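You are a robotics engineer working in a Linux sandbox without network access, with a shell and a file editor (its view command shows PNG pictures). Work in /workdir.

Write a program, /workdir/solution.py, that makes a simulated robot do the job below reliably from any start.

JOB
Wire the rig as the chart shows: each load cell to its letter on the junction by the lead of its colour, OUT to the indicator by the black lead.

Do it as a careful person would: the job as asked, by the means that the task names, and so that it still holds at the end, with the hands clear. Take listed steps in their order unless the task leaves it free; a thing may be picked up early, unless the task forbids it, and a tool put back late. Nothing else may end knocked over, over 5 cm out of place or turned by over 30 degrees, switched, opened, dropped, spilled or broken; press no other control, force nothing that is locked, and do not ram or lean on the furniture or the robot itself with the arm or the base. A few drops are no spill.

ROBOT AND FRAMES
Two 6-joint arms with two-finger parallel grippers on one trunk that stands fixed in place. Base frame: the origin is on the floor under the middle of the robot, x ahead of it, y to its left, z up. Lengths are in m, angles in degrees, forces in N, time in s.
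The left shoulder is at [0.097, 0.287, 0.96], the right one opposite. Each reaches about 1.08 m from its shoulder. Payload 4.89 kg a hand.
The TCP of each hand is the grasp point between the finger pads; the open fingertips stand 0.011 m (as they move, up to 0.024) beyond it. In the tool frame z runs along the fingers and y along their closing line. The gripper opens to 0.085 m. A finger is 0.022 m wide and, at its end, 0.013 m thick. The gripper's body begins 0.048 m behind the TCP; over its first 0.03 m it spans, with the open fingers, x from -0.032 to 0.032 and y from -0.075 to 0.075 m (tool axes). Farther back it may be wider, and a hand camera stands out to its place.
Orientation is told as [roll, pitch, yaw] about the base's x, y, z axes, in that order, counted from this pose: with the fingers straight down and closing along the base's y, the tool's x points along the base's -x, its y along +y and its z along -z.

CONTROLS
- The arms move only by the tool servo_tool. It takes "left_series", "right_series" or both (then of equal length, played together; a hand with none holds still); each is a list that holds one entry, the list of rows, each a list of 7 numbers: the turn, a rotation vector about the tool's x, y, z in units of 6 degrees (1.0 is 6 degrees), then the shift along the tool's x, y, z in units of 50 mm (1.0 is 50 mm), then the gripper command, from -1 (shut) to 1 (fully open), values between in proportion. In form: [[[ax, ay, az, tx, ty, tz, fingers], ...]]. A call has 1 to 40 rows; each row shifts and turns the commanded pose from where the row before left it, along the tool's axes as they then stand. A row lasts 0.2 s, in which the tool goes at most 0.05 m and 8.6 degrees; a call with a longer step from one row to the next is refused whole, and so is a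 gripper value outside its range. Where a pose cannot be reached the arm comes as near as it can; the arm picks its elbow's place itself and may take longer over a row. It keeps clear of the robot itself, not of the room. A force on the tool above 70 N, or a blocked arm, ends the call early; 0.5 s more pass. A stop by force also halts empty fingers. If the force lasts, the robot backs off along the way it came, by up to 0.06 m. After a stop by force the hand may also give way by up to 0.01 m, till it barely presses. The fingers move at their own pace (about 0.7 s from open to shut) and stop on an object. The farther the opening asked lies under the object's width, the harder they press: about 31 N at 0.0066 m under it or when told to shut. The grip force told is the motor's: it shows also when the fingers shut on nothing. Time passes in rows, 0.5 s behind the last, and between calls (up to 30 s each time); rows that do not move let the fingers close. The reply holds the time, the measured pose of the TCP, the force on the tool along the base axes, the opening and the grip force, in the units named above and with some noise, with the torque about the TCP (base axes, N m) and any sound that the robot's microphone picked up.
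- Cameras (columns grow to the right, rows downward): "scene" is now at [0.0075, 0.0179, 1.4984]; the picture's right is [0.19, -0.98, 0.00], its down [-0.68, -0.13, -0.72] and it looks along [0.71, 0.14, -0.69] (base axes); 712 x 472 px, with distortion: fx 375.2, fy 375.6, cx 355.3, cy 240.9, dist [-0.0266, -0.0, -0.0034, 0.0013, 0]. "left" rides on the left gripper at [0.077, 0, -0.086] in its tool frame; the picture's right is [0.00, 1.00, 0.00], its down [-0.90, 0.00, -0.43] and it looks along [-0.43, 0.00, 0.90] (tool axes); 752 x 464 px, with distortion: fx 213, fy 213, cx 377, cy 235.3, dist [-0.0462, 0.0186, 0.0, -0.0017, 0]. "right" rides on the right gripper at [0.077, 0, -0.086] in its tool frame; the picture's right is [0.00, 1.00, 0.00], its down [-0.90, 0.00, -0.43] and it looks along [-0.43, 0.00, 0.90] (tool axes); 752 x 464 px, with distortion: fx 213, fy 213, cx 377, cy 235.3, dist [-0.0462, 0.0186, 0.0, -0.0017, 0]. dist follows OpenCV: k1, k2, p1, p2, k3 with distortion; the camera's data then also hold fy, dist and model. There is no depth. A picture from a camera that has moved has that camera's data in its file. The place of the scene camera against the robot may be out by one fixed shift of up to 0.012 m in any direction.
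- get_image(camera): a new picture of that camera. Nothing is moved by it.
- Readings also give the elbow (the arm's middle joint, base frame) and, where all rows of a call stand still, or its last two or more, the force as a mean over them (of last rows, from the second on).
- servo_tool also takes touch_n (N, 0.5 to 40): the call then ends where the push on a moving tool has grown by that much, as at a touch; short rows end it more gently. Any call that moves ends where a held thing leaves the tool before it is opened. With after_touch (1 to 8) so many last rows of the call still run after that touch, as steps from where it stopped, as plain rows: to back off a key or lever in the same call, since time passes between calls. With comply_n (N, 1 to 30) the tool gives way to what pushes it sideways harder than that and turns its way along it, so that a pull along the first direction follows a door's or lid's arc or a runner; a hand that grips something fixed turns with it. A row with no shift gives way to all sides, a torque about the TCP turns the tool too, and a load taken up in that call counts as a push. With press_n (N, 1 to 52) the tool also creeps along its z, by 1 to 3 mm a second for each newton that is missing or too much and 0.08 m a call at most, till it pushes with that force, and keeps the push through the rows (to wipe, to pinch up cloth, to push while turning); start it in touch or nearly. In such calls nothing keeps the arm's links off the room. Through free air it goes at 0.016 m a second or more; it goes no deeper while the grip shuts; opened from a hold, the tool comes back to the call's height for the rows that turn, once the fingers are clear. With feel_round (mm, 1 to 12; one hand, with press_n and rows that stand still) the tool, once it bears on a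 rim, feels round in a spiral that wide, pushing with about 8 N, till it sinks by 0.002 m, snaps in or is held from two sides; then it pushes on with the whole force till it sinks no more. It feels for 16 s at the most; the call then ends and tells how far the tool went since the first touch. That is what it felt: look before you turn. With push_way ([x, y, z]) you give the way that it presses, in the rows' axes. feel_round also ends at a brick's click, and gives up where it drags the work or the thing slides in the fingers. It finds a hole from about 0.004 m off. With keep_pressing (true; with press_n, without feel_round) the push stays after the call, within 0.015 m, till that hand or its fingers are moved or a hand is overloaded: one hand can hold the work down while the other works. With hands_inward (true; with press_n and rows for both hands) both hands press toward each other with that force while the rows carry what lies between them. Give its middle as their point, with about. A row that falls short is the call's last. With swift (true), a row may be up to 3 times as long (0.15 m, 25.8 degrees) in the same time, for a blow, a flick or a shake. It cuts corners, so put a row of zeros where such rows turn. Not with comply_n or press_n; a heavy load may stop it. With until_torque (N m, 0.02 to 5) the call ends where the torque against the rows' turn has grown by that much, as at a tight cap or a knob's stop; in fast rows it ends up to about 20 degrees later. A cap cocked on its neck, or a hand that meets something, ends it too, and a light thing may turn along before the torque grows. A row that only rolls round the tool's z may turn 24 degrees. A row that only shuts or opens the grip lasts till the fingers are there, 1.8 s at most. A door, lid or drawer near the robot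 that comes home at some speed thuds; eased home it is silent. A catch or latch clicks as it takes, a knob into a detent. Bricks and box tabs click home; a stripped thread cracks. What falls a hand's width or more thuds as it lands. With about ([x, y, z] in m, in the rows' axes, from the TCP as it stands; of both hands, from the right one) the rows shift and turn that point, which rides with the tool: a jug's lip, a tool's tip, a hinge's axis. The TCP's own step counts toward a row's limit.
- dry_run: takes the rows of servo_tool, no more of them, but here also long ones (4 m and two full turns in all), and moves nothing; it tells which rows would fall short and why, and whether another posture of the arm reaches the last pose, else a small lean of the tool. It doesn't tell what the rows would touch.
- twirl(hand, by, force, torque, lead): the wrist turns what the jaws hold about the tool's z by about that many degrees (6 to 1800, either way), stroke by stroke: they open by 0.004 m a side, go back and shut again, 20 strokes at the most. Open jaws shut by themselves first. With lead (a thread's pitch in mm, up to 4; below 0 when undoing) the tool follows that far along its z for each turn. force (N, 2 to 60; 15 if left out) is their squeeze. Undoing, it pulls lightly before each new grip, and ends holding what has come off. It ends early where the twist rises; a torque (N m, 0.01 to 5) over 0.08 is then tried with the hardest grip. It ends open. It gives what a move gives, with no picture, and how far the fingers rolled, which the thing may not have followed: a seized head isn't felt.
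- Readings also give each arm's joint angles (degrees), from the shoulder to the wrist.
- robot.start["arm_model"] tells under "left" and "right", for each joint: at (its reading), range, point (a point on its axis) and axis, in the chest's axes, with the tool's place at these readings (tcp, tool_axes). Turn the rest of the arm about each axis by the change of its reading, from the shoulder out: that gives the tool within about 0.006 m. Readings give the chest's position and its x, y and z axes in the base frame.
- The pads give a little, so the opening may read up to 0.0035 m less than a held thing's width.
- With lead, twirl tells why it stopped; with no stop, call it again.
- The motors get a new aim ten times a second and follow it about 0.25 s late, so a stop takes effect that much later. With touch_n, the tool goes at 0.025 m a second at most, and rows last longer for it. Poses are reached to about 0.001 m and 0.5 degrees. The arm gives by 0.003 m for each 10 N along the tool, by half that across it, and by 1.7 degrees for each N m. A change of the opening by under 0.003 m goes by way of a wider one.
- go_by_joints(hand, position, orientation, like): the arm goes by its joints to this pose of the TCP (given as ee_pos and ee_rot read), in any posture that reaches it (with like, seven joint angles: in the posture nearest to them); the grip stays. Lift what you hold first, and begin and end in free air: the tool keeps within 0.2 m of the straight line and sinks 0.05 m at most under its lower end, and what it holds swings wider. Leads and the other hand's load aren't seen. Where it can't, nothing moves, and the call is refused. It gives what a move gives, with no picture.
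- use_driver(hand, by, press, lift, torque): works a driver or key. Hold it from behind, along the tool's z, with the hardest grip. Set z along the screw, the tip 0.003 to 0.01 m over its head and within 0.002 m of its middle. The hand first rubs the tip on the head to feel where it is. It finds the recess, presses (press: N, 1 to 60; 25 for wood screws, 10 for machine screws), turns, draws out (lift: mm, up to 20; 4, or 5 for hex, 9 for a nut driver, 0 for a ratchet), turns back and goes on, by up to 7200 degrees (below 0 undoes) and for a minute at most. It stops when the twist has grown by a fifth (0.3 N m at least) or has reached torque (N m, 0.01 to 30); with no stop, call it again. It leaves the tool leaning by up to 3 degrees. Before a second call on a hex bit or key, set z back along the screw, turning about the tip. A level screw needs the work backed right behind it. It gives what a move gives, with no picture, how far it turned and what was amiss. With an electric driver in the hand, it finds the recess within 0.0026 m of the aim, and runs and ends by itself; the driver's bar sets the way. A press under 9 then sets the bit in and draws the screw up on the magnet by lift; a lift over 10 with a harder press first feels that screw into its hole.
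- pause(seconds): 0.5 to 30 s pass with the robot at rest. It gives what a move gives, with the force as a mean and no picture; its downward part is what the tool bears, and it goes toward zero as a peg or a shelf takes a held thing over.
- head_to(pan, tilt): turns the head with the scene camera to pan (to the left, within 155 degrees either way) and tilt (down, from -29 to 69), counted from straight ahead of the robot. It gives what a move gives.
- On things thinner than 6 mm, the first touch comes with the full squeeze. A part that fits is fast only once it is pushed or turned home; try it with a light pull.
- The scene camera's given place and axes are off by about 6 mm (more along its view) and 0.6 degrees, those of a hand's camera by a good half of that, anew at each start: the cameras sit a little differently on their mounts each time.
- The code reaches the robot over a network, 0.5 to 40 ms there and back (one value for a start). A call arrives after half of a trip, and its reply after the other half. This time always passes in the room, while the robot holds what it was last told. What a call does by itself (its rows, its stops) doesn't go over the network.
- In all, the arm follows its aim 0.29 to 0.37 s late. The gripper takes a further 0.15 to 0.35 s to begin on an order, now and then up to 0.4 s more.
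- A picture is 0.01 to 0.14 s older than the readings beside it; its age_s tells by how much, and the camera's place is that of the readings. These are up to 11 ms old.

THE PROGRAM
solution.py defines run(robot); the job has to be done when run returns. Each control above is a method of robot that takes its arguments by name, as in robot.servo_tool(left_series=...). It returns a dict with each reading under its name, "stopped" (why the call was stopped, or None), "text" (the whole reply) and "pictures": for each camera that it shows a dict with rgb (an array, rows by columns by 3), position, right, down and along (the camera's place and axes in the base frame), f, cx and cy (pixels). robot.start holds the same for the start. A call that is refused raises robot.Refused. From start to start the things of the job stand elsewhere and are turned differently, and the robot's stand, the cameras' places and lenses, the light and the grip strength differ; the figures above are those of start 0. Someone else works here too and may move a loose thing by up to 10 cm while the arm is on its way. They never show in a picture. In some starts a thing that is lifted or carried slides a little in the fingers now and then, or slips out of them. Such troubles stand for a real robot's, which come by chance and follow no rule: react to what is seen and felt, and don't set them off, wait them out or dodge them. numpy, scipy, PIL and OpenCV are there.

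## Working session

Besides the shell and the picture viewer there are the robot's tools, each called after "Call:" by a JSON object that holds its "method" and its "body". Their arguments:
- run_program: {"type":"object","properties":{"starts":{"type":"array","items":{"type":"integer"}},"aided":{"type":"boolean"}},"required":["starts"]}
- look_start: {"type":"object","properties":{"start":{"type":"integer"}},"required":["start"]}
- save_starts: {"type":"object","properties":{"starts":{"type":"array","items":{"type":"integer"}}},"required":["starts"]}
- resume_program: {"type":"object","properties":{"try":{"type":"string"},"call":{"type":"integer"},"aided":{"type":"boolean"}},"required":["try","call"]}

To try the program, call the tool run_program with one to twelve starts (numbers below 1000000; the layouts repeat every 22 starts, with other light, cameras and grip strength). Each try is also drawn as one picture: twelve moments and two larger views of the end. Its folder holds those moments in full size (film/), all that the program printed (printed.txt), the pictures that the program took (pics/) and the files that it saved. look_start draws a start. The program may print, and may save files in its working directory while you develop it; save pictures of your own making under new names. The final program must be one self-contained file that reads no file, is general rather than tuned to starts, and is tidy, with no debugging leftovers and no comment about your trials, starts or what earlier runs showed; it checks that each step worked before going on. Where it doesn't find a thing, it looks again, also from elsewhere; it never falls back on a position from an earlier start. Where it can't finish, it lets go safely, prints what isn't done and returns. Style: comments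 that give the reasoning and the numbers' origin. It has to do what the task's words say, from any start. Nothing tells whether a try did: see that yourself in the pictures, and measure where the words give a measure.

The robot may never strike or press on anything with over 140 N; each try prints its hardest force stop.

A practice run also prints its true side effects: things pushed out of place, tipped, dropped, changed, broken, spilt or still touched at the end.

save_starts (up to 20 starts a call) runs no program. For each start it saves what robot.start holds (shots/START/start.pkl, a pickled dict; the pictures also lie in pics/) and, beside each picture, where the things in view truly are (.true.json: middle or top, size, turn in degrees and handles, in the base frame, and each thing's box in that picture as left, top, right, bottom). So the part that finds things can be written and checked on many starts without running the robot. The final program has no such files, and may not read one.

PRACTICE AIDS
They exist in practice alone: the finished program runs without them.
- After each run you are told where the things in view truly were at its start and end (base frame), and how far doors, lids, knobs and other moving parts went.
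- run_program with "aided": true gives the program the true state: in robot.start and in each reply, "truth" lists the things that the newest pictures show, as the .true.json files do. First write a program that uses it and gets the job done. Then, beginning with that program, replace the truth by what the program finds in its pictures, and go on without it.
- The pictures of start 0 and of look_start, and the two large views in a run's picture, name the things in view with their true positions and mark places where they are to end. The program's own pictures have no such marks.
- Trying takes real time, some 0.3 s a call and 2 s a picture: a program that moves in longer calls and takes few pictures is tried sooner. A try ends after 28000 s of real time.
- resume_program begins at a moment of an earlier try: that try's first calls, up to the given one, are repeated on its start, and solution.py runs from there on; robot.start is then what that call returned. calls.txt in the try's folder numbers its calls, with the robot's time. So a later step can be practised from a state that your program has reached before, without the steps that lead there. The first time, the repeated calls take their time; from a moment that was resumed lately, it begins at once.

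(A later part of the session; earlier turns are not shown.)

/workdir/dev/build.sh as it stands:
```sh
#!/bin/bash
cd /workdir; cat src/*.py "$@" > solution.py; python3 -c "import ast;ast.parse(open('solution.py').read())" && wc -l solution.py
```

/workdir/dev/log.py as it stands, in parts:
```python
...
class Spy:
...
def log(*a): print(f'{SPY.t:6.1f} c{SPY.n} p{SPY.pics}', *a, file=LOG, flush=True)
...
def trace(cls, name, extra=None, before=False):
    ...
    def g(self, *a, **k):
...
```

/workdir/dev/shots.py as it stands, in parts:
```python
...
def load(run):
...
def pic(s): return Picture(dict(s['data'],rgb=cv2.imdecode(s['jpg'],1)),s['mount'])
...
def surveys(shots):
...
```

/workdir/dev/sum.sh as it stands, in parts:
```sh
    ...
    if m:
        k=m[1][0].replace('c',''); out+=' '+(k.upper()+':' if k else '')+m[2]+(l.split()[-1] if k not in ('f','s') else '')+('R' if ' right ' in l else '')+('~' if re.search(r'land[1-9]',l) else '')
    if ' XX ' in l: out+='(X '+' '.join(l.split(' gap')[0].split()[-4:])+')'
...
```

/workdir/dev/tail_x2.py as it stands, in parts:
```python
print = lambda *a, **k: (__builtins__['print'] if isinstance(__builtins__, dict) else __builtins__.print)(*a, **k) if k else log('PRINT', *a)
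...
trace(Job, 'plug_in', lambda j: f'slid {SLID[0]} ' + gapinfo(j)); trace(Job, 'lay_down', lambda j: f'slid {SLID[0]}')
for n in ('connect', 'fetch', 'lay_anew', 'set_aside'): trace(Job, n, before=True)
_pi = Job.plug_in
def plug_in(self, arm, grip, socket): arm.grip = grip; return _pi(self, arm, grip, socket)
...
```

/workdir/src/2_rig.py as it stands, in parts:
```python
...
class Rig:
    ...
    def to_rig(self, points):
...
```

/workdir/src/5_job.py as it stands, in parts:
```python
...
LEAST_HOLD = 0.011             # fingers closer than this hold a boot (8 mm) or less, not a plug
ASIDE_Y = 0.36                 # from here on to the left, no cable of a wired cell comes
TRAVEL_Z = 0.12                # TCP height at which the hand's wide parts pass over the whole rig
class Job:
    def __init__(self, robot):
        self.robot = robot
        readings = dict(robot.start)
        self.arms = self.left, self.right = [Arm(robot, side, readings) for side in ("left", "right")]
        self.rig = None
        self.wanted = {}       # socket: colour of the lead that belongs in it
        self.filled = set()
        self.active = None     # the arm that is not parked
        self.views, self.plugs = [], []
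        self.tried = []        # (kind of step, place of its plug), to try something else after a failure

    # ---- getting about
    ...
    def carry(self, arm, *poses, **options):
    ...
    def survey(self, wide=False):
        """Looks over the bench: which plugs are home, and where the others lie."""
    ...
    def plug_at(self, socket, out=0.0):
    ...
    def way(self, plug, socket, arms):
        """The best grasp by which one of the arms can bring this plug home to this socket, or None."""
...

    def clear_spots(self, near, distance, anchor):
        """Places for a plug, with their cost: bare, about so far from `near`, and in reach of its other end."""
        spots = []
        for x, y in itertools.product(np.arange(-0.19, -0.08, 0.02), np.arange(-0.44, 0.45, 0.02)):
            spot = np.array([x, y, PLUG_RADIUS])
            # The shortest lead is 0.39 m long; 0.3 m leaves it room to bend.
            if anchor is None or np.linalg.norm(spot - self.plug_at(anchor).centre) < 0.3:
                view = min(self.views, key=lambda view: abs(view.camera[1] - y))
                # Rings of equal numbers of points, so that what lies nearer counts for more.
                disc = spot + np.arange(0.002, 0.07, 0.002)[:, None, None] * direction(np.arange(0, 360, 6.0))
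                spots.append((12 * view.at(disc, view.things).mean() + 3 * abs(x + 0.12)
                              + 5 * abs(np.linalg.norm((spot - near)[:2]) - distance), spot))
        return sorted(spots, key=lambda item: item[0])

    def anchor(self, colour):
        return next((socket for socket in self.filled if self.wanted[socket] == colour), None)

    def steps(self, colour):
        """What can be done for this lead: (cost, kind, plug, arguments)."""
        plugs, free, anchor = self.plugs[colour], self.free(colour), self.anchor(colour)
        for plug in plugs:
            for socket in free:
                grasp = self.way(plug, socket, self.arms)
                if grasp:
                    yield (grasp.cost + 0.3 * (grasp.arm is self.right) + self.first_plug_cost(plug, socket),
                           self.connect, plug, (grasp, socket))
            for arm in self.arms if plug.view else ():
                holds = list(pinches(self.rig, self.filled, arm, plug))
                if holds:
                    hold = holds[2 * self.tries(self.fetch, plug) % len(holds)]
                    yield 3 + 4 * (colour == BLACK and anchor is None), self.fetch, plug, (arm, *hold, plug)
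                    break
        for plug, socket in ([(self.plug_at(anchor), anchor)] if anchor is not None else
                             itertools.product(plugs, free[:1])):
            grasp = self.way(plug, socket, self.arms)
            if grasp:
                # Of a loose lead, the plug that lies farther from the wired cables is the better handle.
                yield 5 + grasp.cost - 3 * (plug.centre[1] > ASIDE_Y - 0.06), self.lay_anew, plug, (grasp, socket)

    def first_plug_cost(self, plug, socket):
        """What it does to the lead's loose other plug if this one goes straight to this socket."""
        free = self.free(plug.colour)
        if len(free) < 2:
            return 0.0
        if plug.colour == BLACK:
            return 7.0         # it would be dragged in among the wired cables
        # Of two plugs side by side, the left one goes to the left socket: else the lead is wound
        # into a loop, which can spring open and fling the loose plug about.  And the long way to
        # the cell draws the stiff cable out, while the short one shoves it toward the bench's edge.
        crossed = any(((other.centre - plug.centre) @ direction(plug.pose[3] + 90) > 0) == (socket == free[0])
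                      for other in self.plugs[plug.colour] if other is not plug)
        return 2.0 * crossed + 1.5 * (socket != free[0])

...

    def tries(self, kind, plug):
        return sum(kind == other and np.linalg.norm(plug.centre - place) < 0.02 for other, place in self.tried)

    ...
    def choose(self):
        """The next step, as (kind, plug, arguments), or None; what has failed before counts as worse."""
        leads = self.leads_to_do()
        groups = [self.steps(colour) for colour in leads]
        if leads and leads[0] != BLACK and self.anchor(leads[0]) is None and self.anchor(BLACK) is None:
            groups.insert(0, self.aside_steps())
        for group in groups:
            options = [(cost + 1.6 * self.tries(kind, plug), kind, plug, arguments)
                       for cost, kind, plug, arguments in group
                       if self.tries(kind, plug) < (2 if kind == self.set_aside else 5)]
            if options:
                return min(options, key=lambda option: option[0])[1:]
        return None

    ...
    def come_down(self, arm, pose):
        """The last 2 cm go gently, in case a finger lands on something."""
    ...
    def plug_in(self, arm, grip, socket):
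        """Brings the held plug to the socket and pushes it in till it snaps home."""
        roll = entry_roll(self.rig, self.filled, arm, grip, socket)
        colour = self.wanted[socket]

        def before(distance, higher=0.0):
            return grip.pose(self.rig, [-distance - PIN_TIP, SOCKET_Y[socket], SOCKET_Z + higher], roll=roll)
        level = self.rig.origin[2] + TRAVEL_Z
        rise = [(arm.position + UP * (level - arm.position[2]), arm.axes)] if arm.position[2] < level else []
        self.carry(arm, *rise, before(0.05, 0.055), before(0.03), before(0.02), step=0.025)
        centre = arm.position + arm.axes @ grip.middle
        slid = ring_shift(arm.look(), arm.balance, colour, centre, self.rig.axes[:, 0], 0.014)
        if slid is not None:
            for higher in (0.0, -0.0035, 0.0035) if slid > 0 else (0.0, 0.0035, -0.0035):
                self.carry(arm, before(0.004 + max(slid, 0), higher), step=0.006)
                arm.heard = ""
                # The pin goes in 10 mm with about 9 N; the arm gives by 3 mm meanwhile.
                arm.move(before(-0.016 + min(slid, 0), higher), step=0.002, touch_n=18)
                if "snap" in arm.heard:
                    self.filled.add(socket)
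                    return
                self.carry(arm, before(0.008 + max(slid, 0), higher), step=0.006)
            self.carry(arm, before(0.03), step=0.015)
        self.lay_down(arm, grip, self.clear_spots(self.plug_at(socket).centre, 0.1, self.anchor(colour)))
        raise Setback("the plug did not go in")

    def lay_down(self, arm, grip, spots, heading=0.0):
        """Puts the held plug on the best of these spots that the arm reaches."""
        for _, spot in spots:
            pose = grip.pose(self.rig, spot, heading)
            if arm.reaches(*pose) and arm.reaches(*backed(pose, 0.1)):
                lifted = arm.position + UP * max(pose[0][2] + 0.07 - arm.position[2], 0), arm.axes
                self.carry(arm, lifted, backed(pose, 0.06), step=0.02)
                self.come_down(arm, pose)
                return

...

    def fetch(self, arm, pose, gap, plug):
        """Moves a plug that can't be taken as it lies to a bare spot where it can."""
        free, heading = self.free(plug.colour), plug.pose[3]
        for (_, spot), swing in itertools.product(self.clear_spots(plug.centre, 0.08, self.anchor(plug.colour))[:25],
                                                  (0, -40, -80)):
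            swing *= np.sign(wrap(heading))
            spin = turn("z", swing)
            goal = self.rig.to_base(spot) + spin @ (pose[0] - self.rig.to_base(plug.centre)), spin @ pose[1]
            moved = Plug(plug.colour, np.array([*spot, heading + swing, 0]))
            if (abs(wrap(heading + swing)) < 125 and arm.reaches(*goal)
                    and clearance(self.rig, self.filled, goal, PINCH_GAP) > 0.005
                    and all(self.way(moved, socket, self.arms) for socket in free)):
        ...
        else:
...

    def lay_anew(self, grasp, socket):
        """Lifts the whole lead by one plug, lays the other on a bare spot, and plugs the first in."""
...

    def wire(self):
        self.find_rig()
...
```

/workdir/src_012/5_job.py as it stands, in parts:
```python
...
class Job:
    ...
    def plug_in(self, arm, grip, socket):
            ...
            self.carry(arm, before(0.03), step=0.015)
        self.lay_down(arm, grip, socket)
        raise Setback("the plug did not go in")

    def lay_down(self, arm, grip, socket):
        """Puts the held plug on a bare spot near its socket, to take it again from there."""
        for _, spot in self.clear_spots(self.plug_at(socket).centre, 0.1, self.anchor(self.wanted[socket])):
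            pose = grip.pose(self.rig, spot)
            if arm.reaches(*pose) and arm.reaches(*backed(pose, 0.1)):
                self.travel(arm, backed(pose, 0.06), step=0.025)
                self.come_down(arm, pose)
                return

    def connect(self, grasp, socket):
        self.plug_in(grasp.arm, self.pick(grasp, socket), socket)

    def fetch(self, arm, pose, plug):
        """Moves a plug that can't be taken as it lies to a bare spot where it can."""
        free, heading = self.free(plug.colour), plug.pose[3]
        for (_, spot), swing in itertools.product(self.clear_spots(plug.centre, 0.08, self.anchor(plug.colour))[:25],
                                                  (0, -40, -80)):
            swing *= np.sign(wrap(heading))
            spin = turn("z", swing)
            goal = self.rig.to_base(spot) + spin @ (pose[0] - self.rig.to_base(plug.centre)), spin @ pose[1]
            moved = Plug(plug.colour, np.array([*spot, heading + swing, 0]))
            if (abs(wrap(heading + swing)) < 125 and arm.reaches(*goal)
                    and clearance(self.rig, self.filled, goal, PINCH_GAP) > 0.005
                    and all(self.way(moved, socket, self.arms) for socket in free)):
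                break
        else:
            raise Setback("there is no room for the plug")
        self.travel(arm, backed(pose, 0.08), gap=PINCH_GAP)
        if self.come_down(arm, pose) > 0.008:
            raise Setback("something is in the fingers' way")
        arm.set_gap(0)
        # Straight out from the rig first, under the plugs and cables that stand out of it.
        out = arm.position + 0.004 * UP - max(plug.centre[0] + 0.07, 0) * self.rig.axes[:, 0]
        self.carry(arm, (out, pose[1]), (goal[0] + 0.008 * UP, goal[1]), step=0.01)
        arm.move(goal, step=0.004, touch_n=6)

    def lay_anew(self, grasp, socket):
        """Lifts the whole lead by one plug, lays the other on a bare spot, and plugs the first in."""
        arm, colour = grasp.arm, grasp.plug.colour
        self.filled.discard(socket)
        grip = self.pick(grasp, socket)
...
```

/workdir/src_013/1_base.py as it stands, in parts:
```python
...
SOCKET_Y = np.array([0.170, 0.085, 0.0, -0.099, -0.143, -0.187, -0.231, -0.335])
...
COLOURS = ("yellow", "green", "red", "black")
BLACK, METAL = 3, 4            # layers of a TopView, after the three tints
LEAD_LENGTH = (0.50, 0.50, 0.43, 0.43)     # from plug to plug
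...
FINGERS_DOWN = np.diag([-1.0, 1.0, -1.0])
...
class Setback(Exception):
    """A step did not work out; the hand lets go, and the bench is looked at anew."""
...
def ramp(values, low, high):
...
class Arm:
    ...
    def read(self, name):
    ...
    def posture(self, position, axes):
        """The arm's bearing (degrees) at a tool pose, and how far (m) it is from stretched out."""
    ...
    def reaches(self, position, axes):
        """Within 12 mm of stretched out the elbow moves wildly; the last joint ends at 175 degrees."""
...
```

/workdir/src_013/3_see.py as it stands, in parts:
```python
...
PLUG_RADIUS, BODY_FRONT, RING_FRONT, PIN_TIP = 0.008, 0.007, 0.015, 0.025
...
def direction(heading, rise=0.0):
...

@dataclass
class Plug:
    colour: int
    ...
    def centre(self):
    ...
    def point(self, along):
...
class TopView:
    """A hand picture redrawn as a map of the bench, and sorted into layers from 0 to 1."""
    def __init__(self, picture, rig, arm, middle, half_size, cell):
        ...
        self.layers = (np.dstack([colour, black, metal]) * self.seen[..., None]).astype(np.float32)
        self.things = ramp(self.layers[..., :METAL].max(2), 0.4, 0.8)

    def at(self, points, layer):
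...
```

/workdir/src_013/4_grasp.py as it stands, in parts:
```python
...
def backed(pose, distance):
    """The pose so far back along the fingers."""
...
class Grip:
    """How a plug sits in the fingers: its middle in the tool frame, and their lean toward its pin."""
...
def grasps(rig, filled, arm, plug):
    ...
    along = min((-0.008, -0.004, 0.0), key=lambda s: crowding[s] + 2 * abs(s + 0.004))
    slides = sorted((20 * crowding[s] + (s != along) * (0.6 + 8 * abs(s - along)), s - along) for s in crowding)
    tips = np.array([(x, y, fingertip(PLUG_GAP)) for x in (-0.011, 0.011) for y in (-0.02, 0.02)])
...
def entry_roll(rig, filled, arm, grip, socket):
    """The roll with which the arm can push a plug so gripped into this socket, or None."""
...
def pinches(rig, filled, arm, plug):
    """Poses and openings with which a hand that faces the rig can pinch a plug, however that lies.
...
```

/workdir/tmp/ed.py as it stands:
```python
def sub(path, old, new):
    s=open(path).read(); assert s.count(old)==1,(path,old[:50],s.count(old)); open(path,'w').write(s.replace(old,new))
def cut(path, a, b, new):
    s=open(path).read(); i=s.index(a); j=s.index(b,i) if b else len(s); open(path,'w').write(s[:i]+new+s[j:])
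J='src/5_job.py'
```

View /workdir/tmp/a.png

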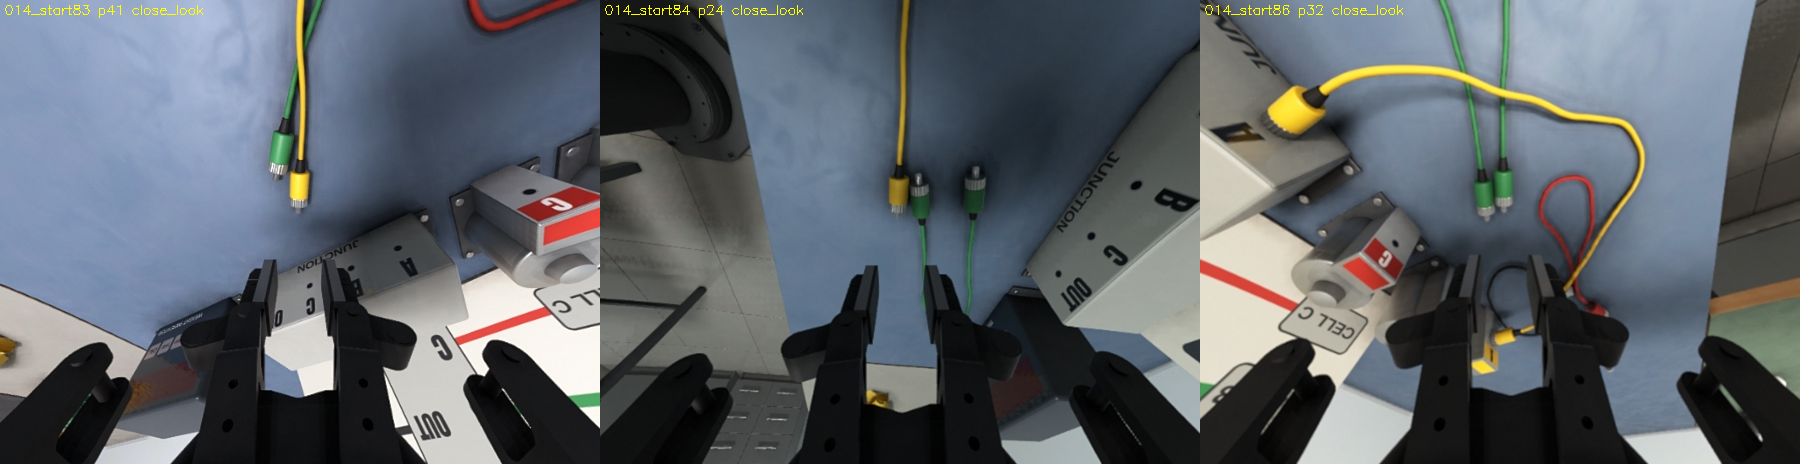

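```bash
cd /workdir && cp -r src src_014 && python3 - <<'E'
exec(open('tmp/ed.py').read())
sub('src/3_see.py','''        self.things = ramp(self.layers[..., :METAL].max(2), 0.4, 0.8)
''','''        self.things = self.things_but(None)

    def things_but(self, colour):
        """Where plugs and cables of the other colours lie.  The bench gleams like metal, so that counts only at a plug."""
        things = ramp(self.layers[..., [c for c in range(METAL) if c != colour]].max(2), 0.4, 0.8)
        width = round(0.008 / self.cell)
        bodies = ndimage.maximum_filter(ndimage.minimum_filter(things, width), 3 * width)
        return np.maximum(things, bodies * ramp(self.layers[..., METAL], 0.3, 0.7)).astype(np.float32)
''')
sub('src/4_grasp.py','(0.6 + 8 * abs(s - along))','(1.2 + 8 * abs(s - along))')
sub(J,"ASIDE_Y = 0.36                 # from here on to the left, no cable of a wired cell comes","ASIDE_Y = 0.30                 # from here on to the left, no cable of a wired cell comes")
cut(J,'    def clear_spots','    def anchor','''    def crowding(self, colour):
        """A measure of how much of other leads lies round a place, from 0 to 1; what is nearer counts for more."""
        things = [view.things_but(colour) for view in self.views]
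        rings = np.arange(0.002, 0.07, 0.002)[:, None, None] * direction(np.arange(0, 360, 6.0))

        def at(spot):
            i = np.argmin([abs(view.camera[1] - spot[1]) for view in self.views])
            return self.views[i].at(spot + rings, things[i]).mean()
        return at

    def clear_spots(self, colour, near, distance):
        """Places for a plug, with their cost: bare, midway between rig and edge, and about so far from `near`."""
        crowding, anchor = self.crowding(colour), self.anchor(colour)
        spots = [np.array([x, y, PLUG_RADIUS]) for x in np.arange(-0.18, -0.09, 0.02) for y in np.arange(-0.44, 0.45, 0.02)]
        if anchor is not None:
            spots = [s for s in spots if np.linalg.norm(s - self.plug_at(anchor).centre) < LEAD_LENGTH[colour] - 0.13]
        return sorted(((12 * crowding(s) + 4 * abs(s[0] + 0.12) + 5 * abs(np.linalg.norm((s - near)[:2]) - distance), s)
                       for s in spots), key=lambda item: item[0])

''')
cut(J,'    def steps','    def tries','''    def steps(self, colour):
        """What can be done for this lead: (cost, kind, plug, arguments)."""
        plugs, free, anchor = self.plugs[colour], self.free(colour), self.anchor(colour)
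        for plug in plugs + ([] if anchor is None else [self.plug_at(anchor)]):
            if anchor is not None and plug in plugs:
                kind, socket, cost = self.finish, free[0], 0.0
            elif anchor is not None:
                # Laying the lead anew is gentler than shoving other cables off its loose plug.
                kind, socket, cost = self.begin, anchor, 0.9
            else:
                kind, socket, cost = self.begin, free[0], float(plug.centre[1] < ASIDE_Y)
            grasp = self.way(plug, socket, self.arms)
            if grasp:
                yield cost + grasp.cost + 0.3 * (grasp.arm is self.right), kind, plug, (grasp, socket)
        for plug, arm in itertools.product(plugs, self.arms):
            holds = list(pinches(self.rig, self.filled, arm, plug)) if plug.view else []
            if holds:
                yield 4, self.fetch, plug, (arm, *holds[2 * self.tries(self.fetch, plug) % len(holds)], plug)

    def aside_steps(self, colour, others):
        """Steps that clear away the leads whose plugs would all come to lie under this one's cable.

        The foremost goes first: tossed by a lead lifted from under it, it could fall off the bench.
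        """
        right_end = SOCKET_Y[self.free(colour)].min() - 0.06
        for turn_in_job, other in enumerate(others):
            plugs = self.plugs[other]
            if self.anchor(other) is None and all(right_end < plug.centre[1] < ASIDE_Y for plug in plugs):
                for plug in plugs:
                    grasp = self.way(plug, self.free(other)[0], [self.left])
                    if grasp:
                        cost = grasp.cost + 0.4 * turn_in_job + 8 * min(p.centre[0] for p in plugs) + 2 * plug.centre[0]
                        yield cost, self.set_aside, plug, (grasp, self.free(other)[0])

''')
sub(J,'''        if leads and leads[0] != BLACK and self.anchor(leads[0]) is None and self.anchor(BLACK) is None:
            groups.insert(0, self.aside_steps())''','''        if leads and self.anchor(leads[0]) is None:
            groups.insert(0, self.aside_steps(leads[0], leads[1:]))''')
sub(J,"self.lay_down(arm, grip, self.clear_spots(self.plug_at(socket).centre, 0.1, self.anchor(colour)))","self.lay_down(arm, grip, socket)")
cut(J,'    def lay_down','    def fetch','''    def lay_down(self, arm, grip, socket):
        """Puts the held plug on a bare spot near its socket, to take it again from there."""
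        for _, spot in self.clear_spots(self.wanted[socket], self.plug_at(socket).centre, 0.1):
            pose = grip.pose(self.rig, spot)
            if arm.reaches(*pose) and arm.reaches(*backed(pose, 0.1)):
                self.carry(arm, backed(pose, 0.06), step=0.02)
                self.come_down(arm, pose)
                return

    def hoist_path(self, arm, grip, colour, spot, end, heading):
        """Poses that lift the held lead right off the bench, stand its other plug on `spot` and lay the
        cable out toward `end`; None if they are out of reach.  Dragged, it would rake up the other leads.
        """
        length = LEAD_LENGTH[colour]
        here = np.array([-0.14, self.rig.to_rig(arm.position)[1], 0])
        # The hanging plug passes 6 cm over the bench, touches down, and is tipped over by the cable.
        points = [(here, 0.14), (here, length + 0.09), (spot, length + 0.09), (spot, length + 0.01),
                  (0.65 * spot + 0.35 * end, length - 0.06), (0.25 * spot + 0.75 * end, 0.6 * length), (end, 0.16)]
        # Aloft the pin points up, so that the cable hangs clear of the hand.
        path = [grip.pose(self.rig, [*point[:2], height], heading, 50 * ramp(height, 0.18, 0.4)) for point, height in points]
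        return [backed((arm.position, arm.axes), 0.05), *path] if all(arm.reaches(*pose) for pose in path) else None

    def set_aside(self, grasp, socket):
        """Lays a lead out in a lane of its own, with one plug far to the left as a handle."""
        arm, colour = grasp.arm, grasp.plug.colour
        grip, crowding = self.pick(grasp, socket), self.crowding(colour)
        lanes = []
        for x, y in itertools.product((-0.195, -0.13, -0.065), (0.42, 0.39, 0.36)):
            end = np.array([x, y, PLUG_RADIUS])
            spot = end + [-0.2 * x, 0.02 - LEAD_LENGTH[colour], 0]
            cost = 12 * (2 * crowding(end) + np.mean([crowding(p) for p in np.linspace(spot, end, 8)])) + x - 3 * y
            lanes.append((cost, spot, end))
        for _, spot, end in sorted(lanes, key=lambda lane: lane[0]):
            path, pose = self.hoist_path(arm, grip, colour, spot, end, 90), grip.pose(self.rig, end, 90)
            if path and arm.reaches(*pose):
                self.carry(arm, *path, step=0.015)
                self.come_down(arm, pose)
                return
        raise Setback("there is no lane for it")

    def begin(self, grasp, socket):
        """Lifts a lead by one plug, loose or seated, lays the other on a bare spot, and plugs the first in."""
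        arm, colour = grasp.arm, grasp.plug.colour
        self.filled.discard(socket)
        grip = self.pick(grasp, socket)
        # 0.18 m of the lead go into its bend out of the socket; more slack would shove the laid plug away.
        # A spot that was used for this lead before has not served.
        plans = [(cost + 0.5 * sum(np.linalg.norm(spot - old) < 0.05 for old in self.spots[colour]), spot, k)
                 for k in self.free(colour) if entry_roll(self.rig, self.filled, arm, grip, k) is not None
                 for cost, spot in self.clear_spots(colour, self.plug_at(k).centre, LEAD_LENGTH[colour] - 0.18)]
        for _, spot, k in sorted(plans, key=lambda plan: plan[0]):
            path = self.hoist_path(arm, grip, colour, spot, np.array([-0.11, SOCKET_Y[k], 0]), 0)
            if path:
                self.spots[colour].append(spot)
                self.carry(arm, *path, step=0.015)
                socket = k
                break
        self.plug_in(arm, grip, socket)

    def finish(self, grasp, socket):
        self.plug_in(grasp.arm, self.pick(grasp, socket), socket)

''')
sub(J,"self.clear_spots(plug.centre, 0.08, self.anchor(plug.colour))[:25]","self.clear_spots(plug.colour, plug.centre, 0.08)[:25]")
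cut(J,'    def lay_anew','    def wire','')
sub(J,"        self.views, self.plugs = [], []\n","        self.views, self.plugs = [], []\n        self.spots = [[] for _ in COLOURS]     # where each lead's second plug has been laid\n")
sub('src/3_see.py','@dataclass\nclass Plug','@dataclass(eq=False)\nclass Plug')
T='dev/tail_x2.py'
sub(T,"('connect', 'fetch', 'lay_anew', 'set_aside')","('finish', 'fetch', 'begin', 'set_aside')")
sub(T,"_pi = Job.plug_in","""trace(Job, 'hoist_path', before=True)
_seat = Job.seat; OUTS = []
def seat(self, socket, views):
    r = _seat(self, socket, views)
    if socket in self.filled and (r is None or abs(r) > 0.0012): log('   seat', socket, r and round(r * 1000, 1))
    return r
Job.seat = seat
_pi = Job.plug_in""")
s=open('dev/sum.sh').read()
s=s.replace("m=re.search(r'>> (\\w+) .*?([ygrb])\\[',l)","m=re.search(r'>> (finish|fetch|begin|set_aside) .*?([ygrb])\\[',l)").replace("k=m[1][0].replace('c','')","k={'finish':'','fetch':'f','begin':'l','set_aside':'s'}[m[1]]")
open('dev/sum.sh','w').write(s)
E
cat > tmp/t12.py <<'E'
import sys,time; sys.path.insert(0,'dev')
from shots import *
def fake(run,i):
    rig,shots=load(run); S=surveys(shots)[i]
    st=pickle.load(open('shots/0/start.pkl','rb'))
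    j=Job(types.SimpleNamespace(start=st)); j.rig=rig; j.wanted=dict(enumerate([0,1,2,0,1,2,3,3])); j.filled=set(S[0]['filled'])
    it=iter(S*3)
    def ov(arm,x,y,roll=0):
        s=next(it); p=pic(s); return TopView(p,rig,s['arm'],[-0.14,rig.to_rig(s['pos'])[1]],np.array([0.18,0.28]),0.001)
    j.overview=ov; return j
def dry(j,c):
    kind,plug,args=c
    def pick(grasp,socket):
        a=grasp.arm; p,ax=backed(grasp.pose,0.04); a.readings[a.side+'_ee_pos']=p; a.readings[a.side+'_ee_rot']=Rotation.from_matrix(ax@FINGERS_DOWN).as_euler('xyz',degrees=True); return grasp.grip
    j.pick=pick; j.carry=lambda *a,**k:None; j.come_down=lambda *a:0; j.plug_in=lambda a,g,s:print('     plug_in',s)
    hp=j.hoist_path
    def h(arm,grip,colour,spot,end,heading):
        r=hp(arm,grip,colour,spot,end,heading); print('     hoist',spot[:2].round(2),end[:2].round(2),bool(r),end=''); return r
    j.hoist_path=h
    if kind!=j.fetch: kind(*args)
    print()
if __name__=='__main__':
  for a in sys.argv[1:]:
    run,i=a.split(':')
    j=fake(run,int(i)); t=time.time(); j.survey(); t1=time.time(); c=j.choose(); t2=time.time()
    print(run,i,j.filled,f'{t1-t:.1f} {t2-t1:.1f}',c and (c[0].__name__,c[1].colour,c[1].pose.round(3)),end='')
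    if c: dry(j,c)
E
python3 tmp/t12.py 013_start{66,68,74,77,81,82}:0 014_start{83,86,75,73}:0 014_start85:1 014_start83:5
```

```text
013_start66 0 set() 2.8 0.5 ('set_aside', 2, array([-0.238,  0.096,  0.008, 57.577, -0.   ]))     hoist [-0.16  0.01] [-0.2   0.42] False     hoist [-0.1   0.01] [-0.13  0.42] False     hoist [-0.16 -0.02] [-0.2   0.39] False     hoist [-0.05  0.01] [-0.06  0.42] False     hoist [-0.16 -0.05] [-0.2   0.36] False     hoist [-0.1  -0.02] [-0.13  0.39] False     hoist [-0.05 -0.02] [-0.06  0.39] False     hoist [-0.1  -0.05] [-0.13  0.36] False     hoist [-0.05 -0.05] [-0.06  0.36] FalseTraceback (most recent call last):
  File "/workdir/tmp/t12.py", line 27, in <module>
    if c: dry(j,c)
          ~~~^^^^^
  File "/workdir/tmp/t12.py", line 20, in dry
    if kind!=j.fetch: kind(*args)
                      ~~~~^^^^^^^
  File "<string>", line 1048, in set_aside
shots.Setback: there is no lane for it
```

```bash
cd /workdir && cat > tmp/t17.py <<'E'
import sys; sys.path.insert(0,'tmp')
from t12 import *
j=fake('013_start66',0); a=j.left; g=Grip(np.array([-0.004,0,0.0194]),10)
for ox,oy in((0.895,0.28),(0.895,0.38),(0.895,0.23)):
  j.rig=Rig(np.array([ox,oy,0.74]),0)
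  print(ox,oy)
  for heading in (0,30,60,90):
    for h,rise in ((0.59,50),(0.52,50),(0.3,27),(0.008,0)):
      print(' ',heading,h,[[round(float(a.posture(*g.pose(j.rig,[x,y,h],heading,rise))[1]),2) for y in(-0.44,-0.25,0,0.25,0.42)] for x in(-0.06,-0.14)]) if oy==0.28 or heading in(0,90) and h in(0.59,0.008) else 0
import glob,json
for f in sorted(glob.glob('runs/01[1-4]*/shots.pkl')): print(np.round(pickle.load(open(f,'rb'))['rig'][0][:2],2),end='')
E
python3 tmp/t17.py
```

```text
0.895 0.28
  0 0.59 [[-0.02, 0.09, 0.17, 0.18, 0.14], [0.03, 0.14, 0.23, 0.24, 0.19]]
  0 0.52 [[0.01, 0.12, 0.21, 0.22, 0.18], [0.06, 0.18, 0.28, 0.29, 0.24]]
  0 0.3 [[0.03, 0.14, 0.24, 0.24, 0.19], [0.09, 0.21, 0.31, 0.31, 0.26]]
  0 0.008 [[-0.0, 0.1, 0.19, 0.19, 0.15], [0.06, 0.17, 0.27, 0.27, 0.22]]
  30 0.59 [[-0.1, 0.01, 0.12, 0.16, 0.14], [-0.06, 0.06, 0.18, 0.22, 0.2]]
  30 0.52 [[-0.07, 0.05, 0.16, 0.2, 0.18], [-0.03, 0.1, 0.22, 0.27, 0.25]]
  30 0.3 [[-0.03, 0.09, 0.2, 0.23, 0.2], [0.02, 0.15, 0.27, 0.3, 0.27]]
  30 0.008 [[-0.02, 0.08, 0.18, 0.19, 0.15], [0.04, 0.15, 0.26, 0.27, 0.23]]
  60 0.59 [[-0.24, -0.11, 0.03, 0.1, 0.09], [-0.21, -0.07, 0.09, 0.16, 0.16]]
  60 0.52 [[-0.21, -0.07, 0.07, 0.13, 0.13], [-0.17, -0.03, 0.13, 0.2, 0.2]]
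  60 0.3 [[-0.12, 0.0, 0.13, 0.18, 0.16], [-0.07, 0.06, 0.19, 0.25, 0.24]]
  60 0.008 [[-0.05, 0.06, 0.16, 0.17, 0.14], [0.01, 0.13, 0.23, 0.26, 0.22]]
  90 0.59 [[-0.37, -0.25, -0.11, -0.02, 0.0], [-0.33, -0.2, -0.06, 0.05, 0.07]]
  90 0.52 [[-0.34, -0.22, -0.08, 0.02, 0.04], [-0.3, -0.17, -0.02, 0.09, 0.11]]
  90 0.3 [[-0.21, -0.09, 0.03, 0.1, 0.09], [-0.16, -0.03, 0.1, 0.17, 0.17]]
  90 0.008 [[-0.07, 0.03, 0.13, 0.15, 0.12], [-0.01, 0.1, 0.21, 0.23, 0.2]]
0.895 0.38
  0 0.59 [[0.04, 0.13, 0.18, 0.16, 0.09], [0.09, 0.18, 0.25, 0.22, 0.15]]
  0 0.008 [[0.06, 0.15, 0.2, 0.17, 0.11], [0.12, 0.22, 0.28, 0.25, 0.18]]
  90 0.59 [[-0.31, -0.19, -0.07, 0.0, -0.01], [-0.26, -0.14, -0.01, 0.07, 0.06]]
  90 0.008 [[-0.01, 0.08, 0.15, 0.14, 0.08], [0.05, 0.15, 0.23, 0.21, 0.16]]
0.895 0.23
  0 0.59 [[-0.05, 0.06, 0.16, 0.18, 0.15], [-0.01, 0.11, 0.22, 0.24, 0.21]]
  0 0.008 [[-0.04, 0.08, 0.18, 0.2, 0.17], [0.02, 0.15, 0.26, 0.28, 0.24]]
  90 0.59 [[-0.41, -0.28, -0.14, -0.03, 0.0], [-0.36, -0.23, -0.09, 0.03, 0.07]]
  90 0.008 [[-0.11, 0.01, 0.12, 0.15, 0.13], [-0.05, 0.08, 0.19, 0.23, 0.21]]
[0.89 0.28][0.89 0.28][0.89 0.28][0.89 0.33][0.89 0.28][0.89 0.28][0.89 0.33][0.89 0.28][0.89 0.23][0.89 0.23][0.89 0.28][0.89 0.33][0.89 0.28][0.89 0.38][0.89 0.33][0.89 0.28][0.89 0.28][0.89 0.28][0.89 0.23][0.89 0.23][0.89 0.28][0.89 0.28][0.89 0.38][0.89 0.23][0.89 0.28][0.89 0.33][0.89 0.28][0.89 0.28][0.89 0.28][0.89 0.33][0.89 0.28][0.9  0.23][0.89 0.33][0.89 0.33][0.89 0.28][0.89 0.28][0.89 0.28][0.89 0.33][0.89 0.23][0.89 0.28]
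```

```bash
cd /workdir && python3 - <<'E'
exec(open('tmp/ed.py').read())
sub(J,"here = np.array([-0.14, self.rig.to_rig(arm.position)[1], 0])","here = np.array([-0.14, np.clip(self.rig.to_rig(arm.position)[1], -0.33, 0.42), 0])")
sub(J,'''        # Aloft the pin points up, so that the cable hangs clear of the hand.
        path = [grip.pose(self.rig, [*point[:2], height], heading, 50 * ramp(height, 0.18, 0.4)) for point, height in points]
        return [backed((arm.position, arm.axes), 0.05), *path] if all(arm.reaches(*pose) for pose in path) else None
''','''        path = [backed((arm.position, arm.axes), 0.03)]
        for point, height in points:
            # Aloft the pin points up and to the rig: the cable hangs clear of the hand, and the arm reaches farthest.
            aloft = ramp(height, 0.18, 0.4)
            path.append(grip.pose(self.rig, [*point[:2], height], heading * (1 - aloft), 50 * aloft))
        return path if all(arm.reaches(*pose) for pose in path) else None
''')
E
python3 tmp/t12.py 013_start{66,68,74,77,81,82}:0 014_start{83,86,75,73}:0 014_start85:1 014_start83:5
```

```text
013_start66 0 set() 2.0 0.4 ('set_aside', 2, array([-0.238,  0.096,  0.008, 57.577, -0.   ]))     hoist [-0.16  0.01] [-0.2   0.42] True
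013_start68 0 set() 1.7 0.3 ('set_aside', 2, array([-0.232,  0.189,  0.008, 97.255, -0.   ]))     hoist [-0.16  0.01] [-0.2   0.42] True
013_start74 0 set() 2.2 0.4 ('set_aside', 2, array([ -0.155,   0.201,   0.008, 125.056,  -0.   ]))     hoist [-0.16  0.01] [-0.2   0.42] True
013_start77 0 set() 2.5 0.6 ('set_aside', 2, array([-0.225,  0.15 ,  0.008, 92.227,  0.   ]))     hoist [-0.1   0.01] [-0.13  0.42] True
013_start81 0 set() 1.6 0.5 ('set_aside', 2, array([ -0.234,   0.074,   0.008, 103.274,   0.   ]))     hoist [-0.16  0.01] [-0.2   0.42] True
013_start82 0 set() 2.0 0.4 ('set_aside', 2, array([-0.119,  0.212,  0.008, 81.587,  0.   ]))     hoist [-0.16  0.01] [-0.2   0.42] True
014_start83 0 set() 2.6 0.3 ('set_aside', 1, array([ -0.1  ,  -0.138,   0.008, 119.687,  -0.   ]))     hoist [-0.16 -0.06] [-0.2   0.42] True
014_start86 0 set() 2.3 0.6 ('set_aside', 2, array([ -0.132,   0.224,   0.008, 109.843,   0.   ]))     hoist [-0.16  0.01] [-0.2   0.42] True
014_start75 0 set() 2.5 0.5 ('set_aside', 2, array([ -0.193,   0.182,   0.008, 113.758,   0.   ]))     hoist [-0.16  0.01] [-0.2   0.42] True
014_start73 0 set() 2.4 0.4 ('set_aside', 2, array([-0.212,  0.02 ,  0.008, 96.7  , -0.   ]))     hoist [-0.16  0.01] [-0.2   0.42] True
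014_start85 1 set() 2.1 0.2 ('set_aside', 2, array([-0.241,  0.192,  0.008, 74.765,  0.   ]))     hoist [-0.16  0.01] [-0.2   0.42] True
014_start83 5 {0, 1} 2.4 0.2 ('finish', 0, array([ -0.078,  -0.148,   0.008, 324.238,  -0.   ]))     plug_in 3
```

```bash
cd /workdir && dev/build.sh dev/log.py dev/tail_x2.py
```

```text
1226 solution.py
```

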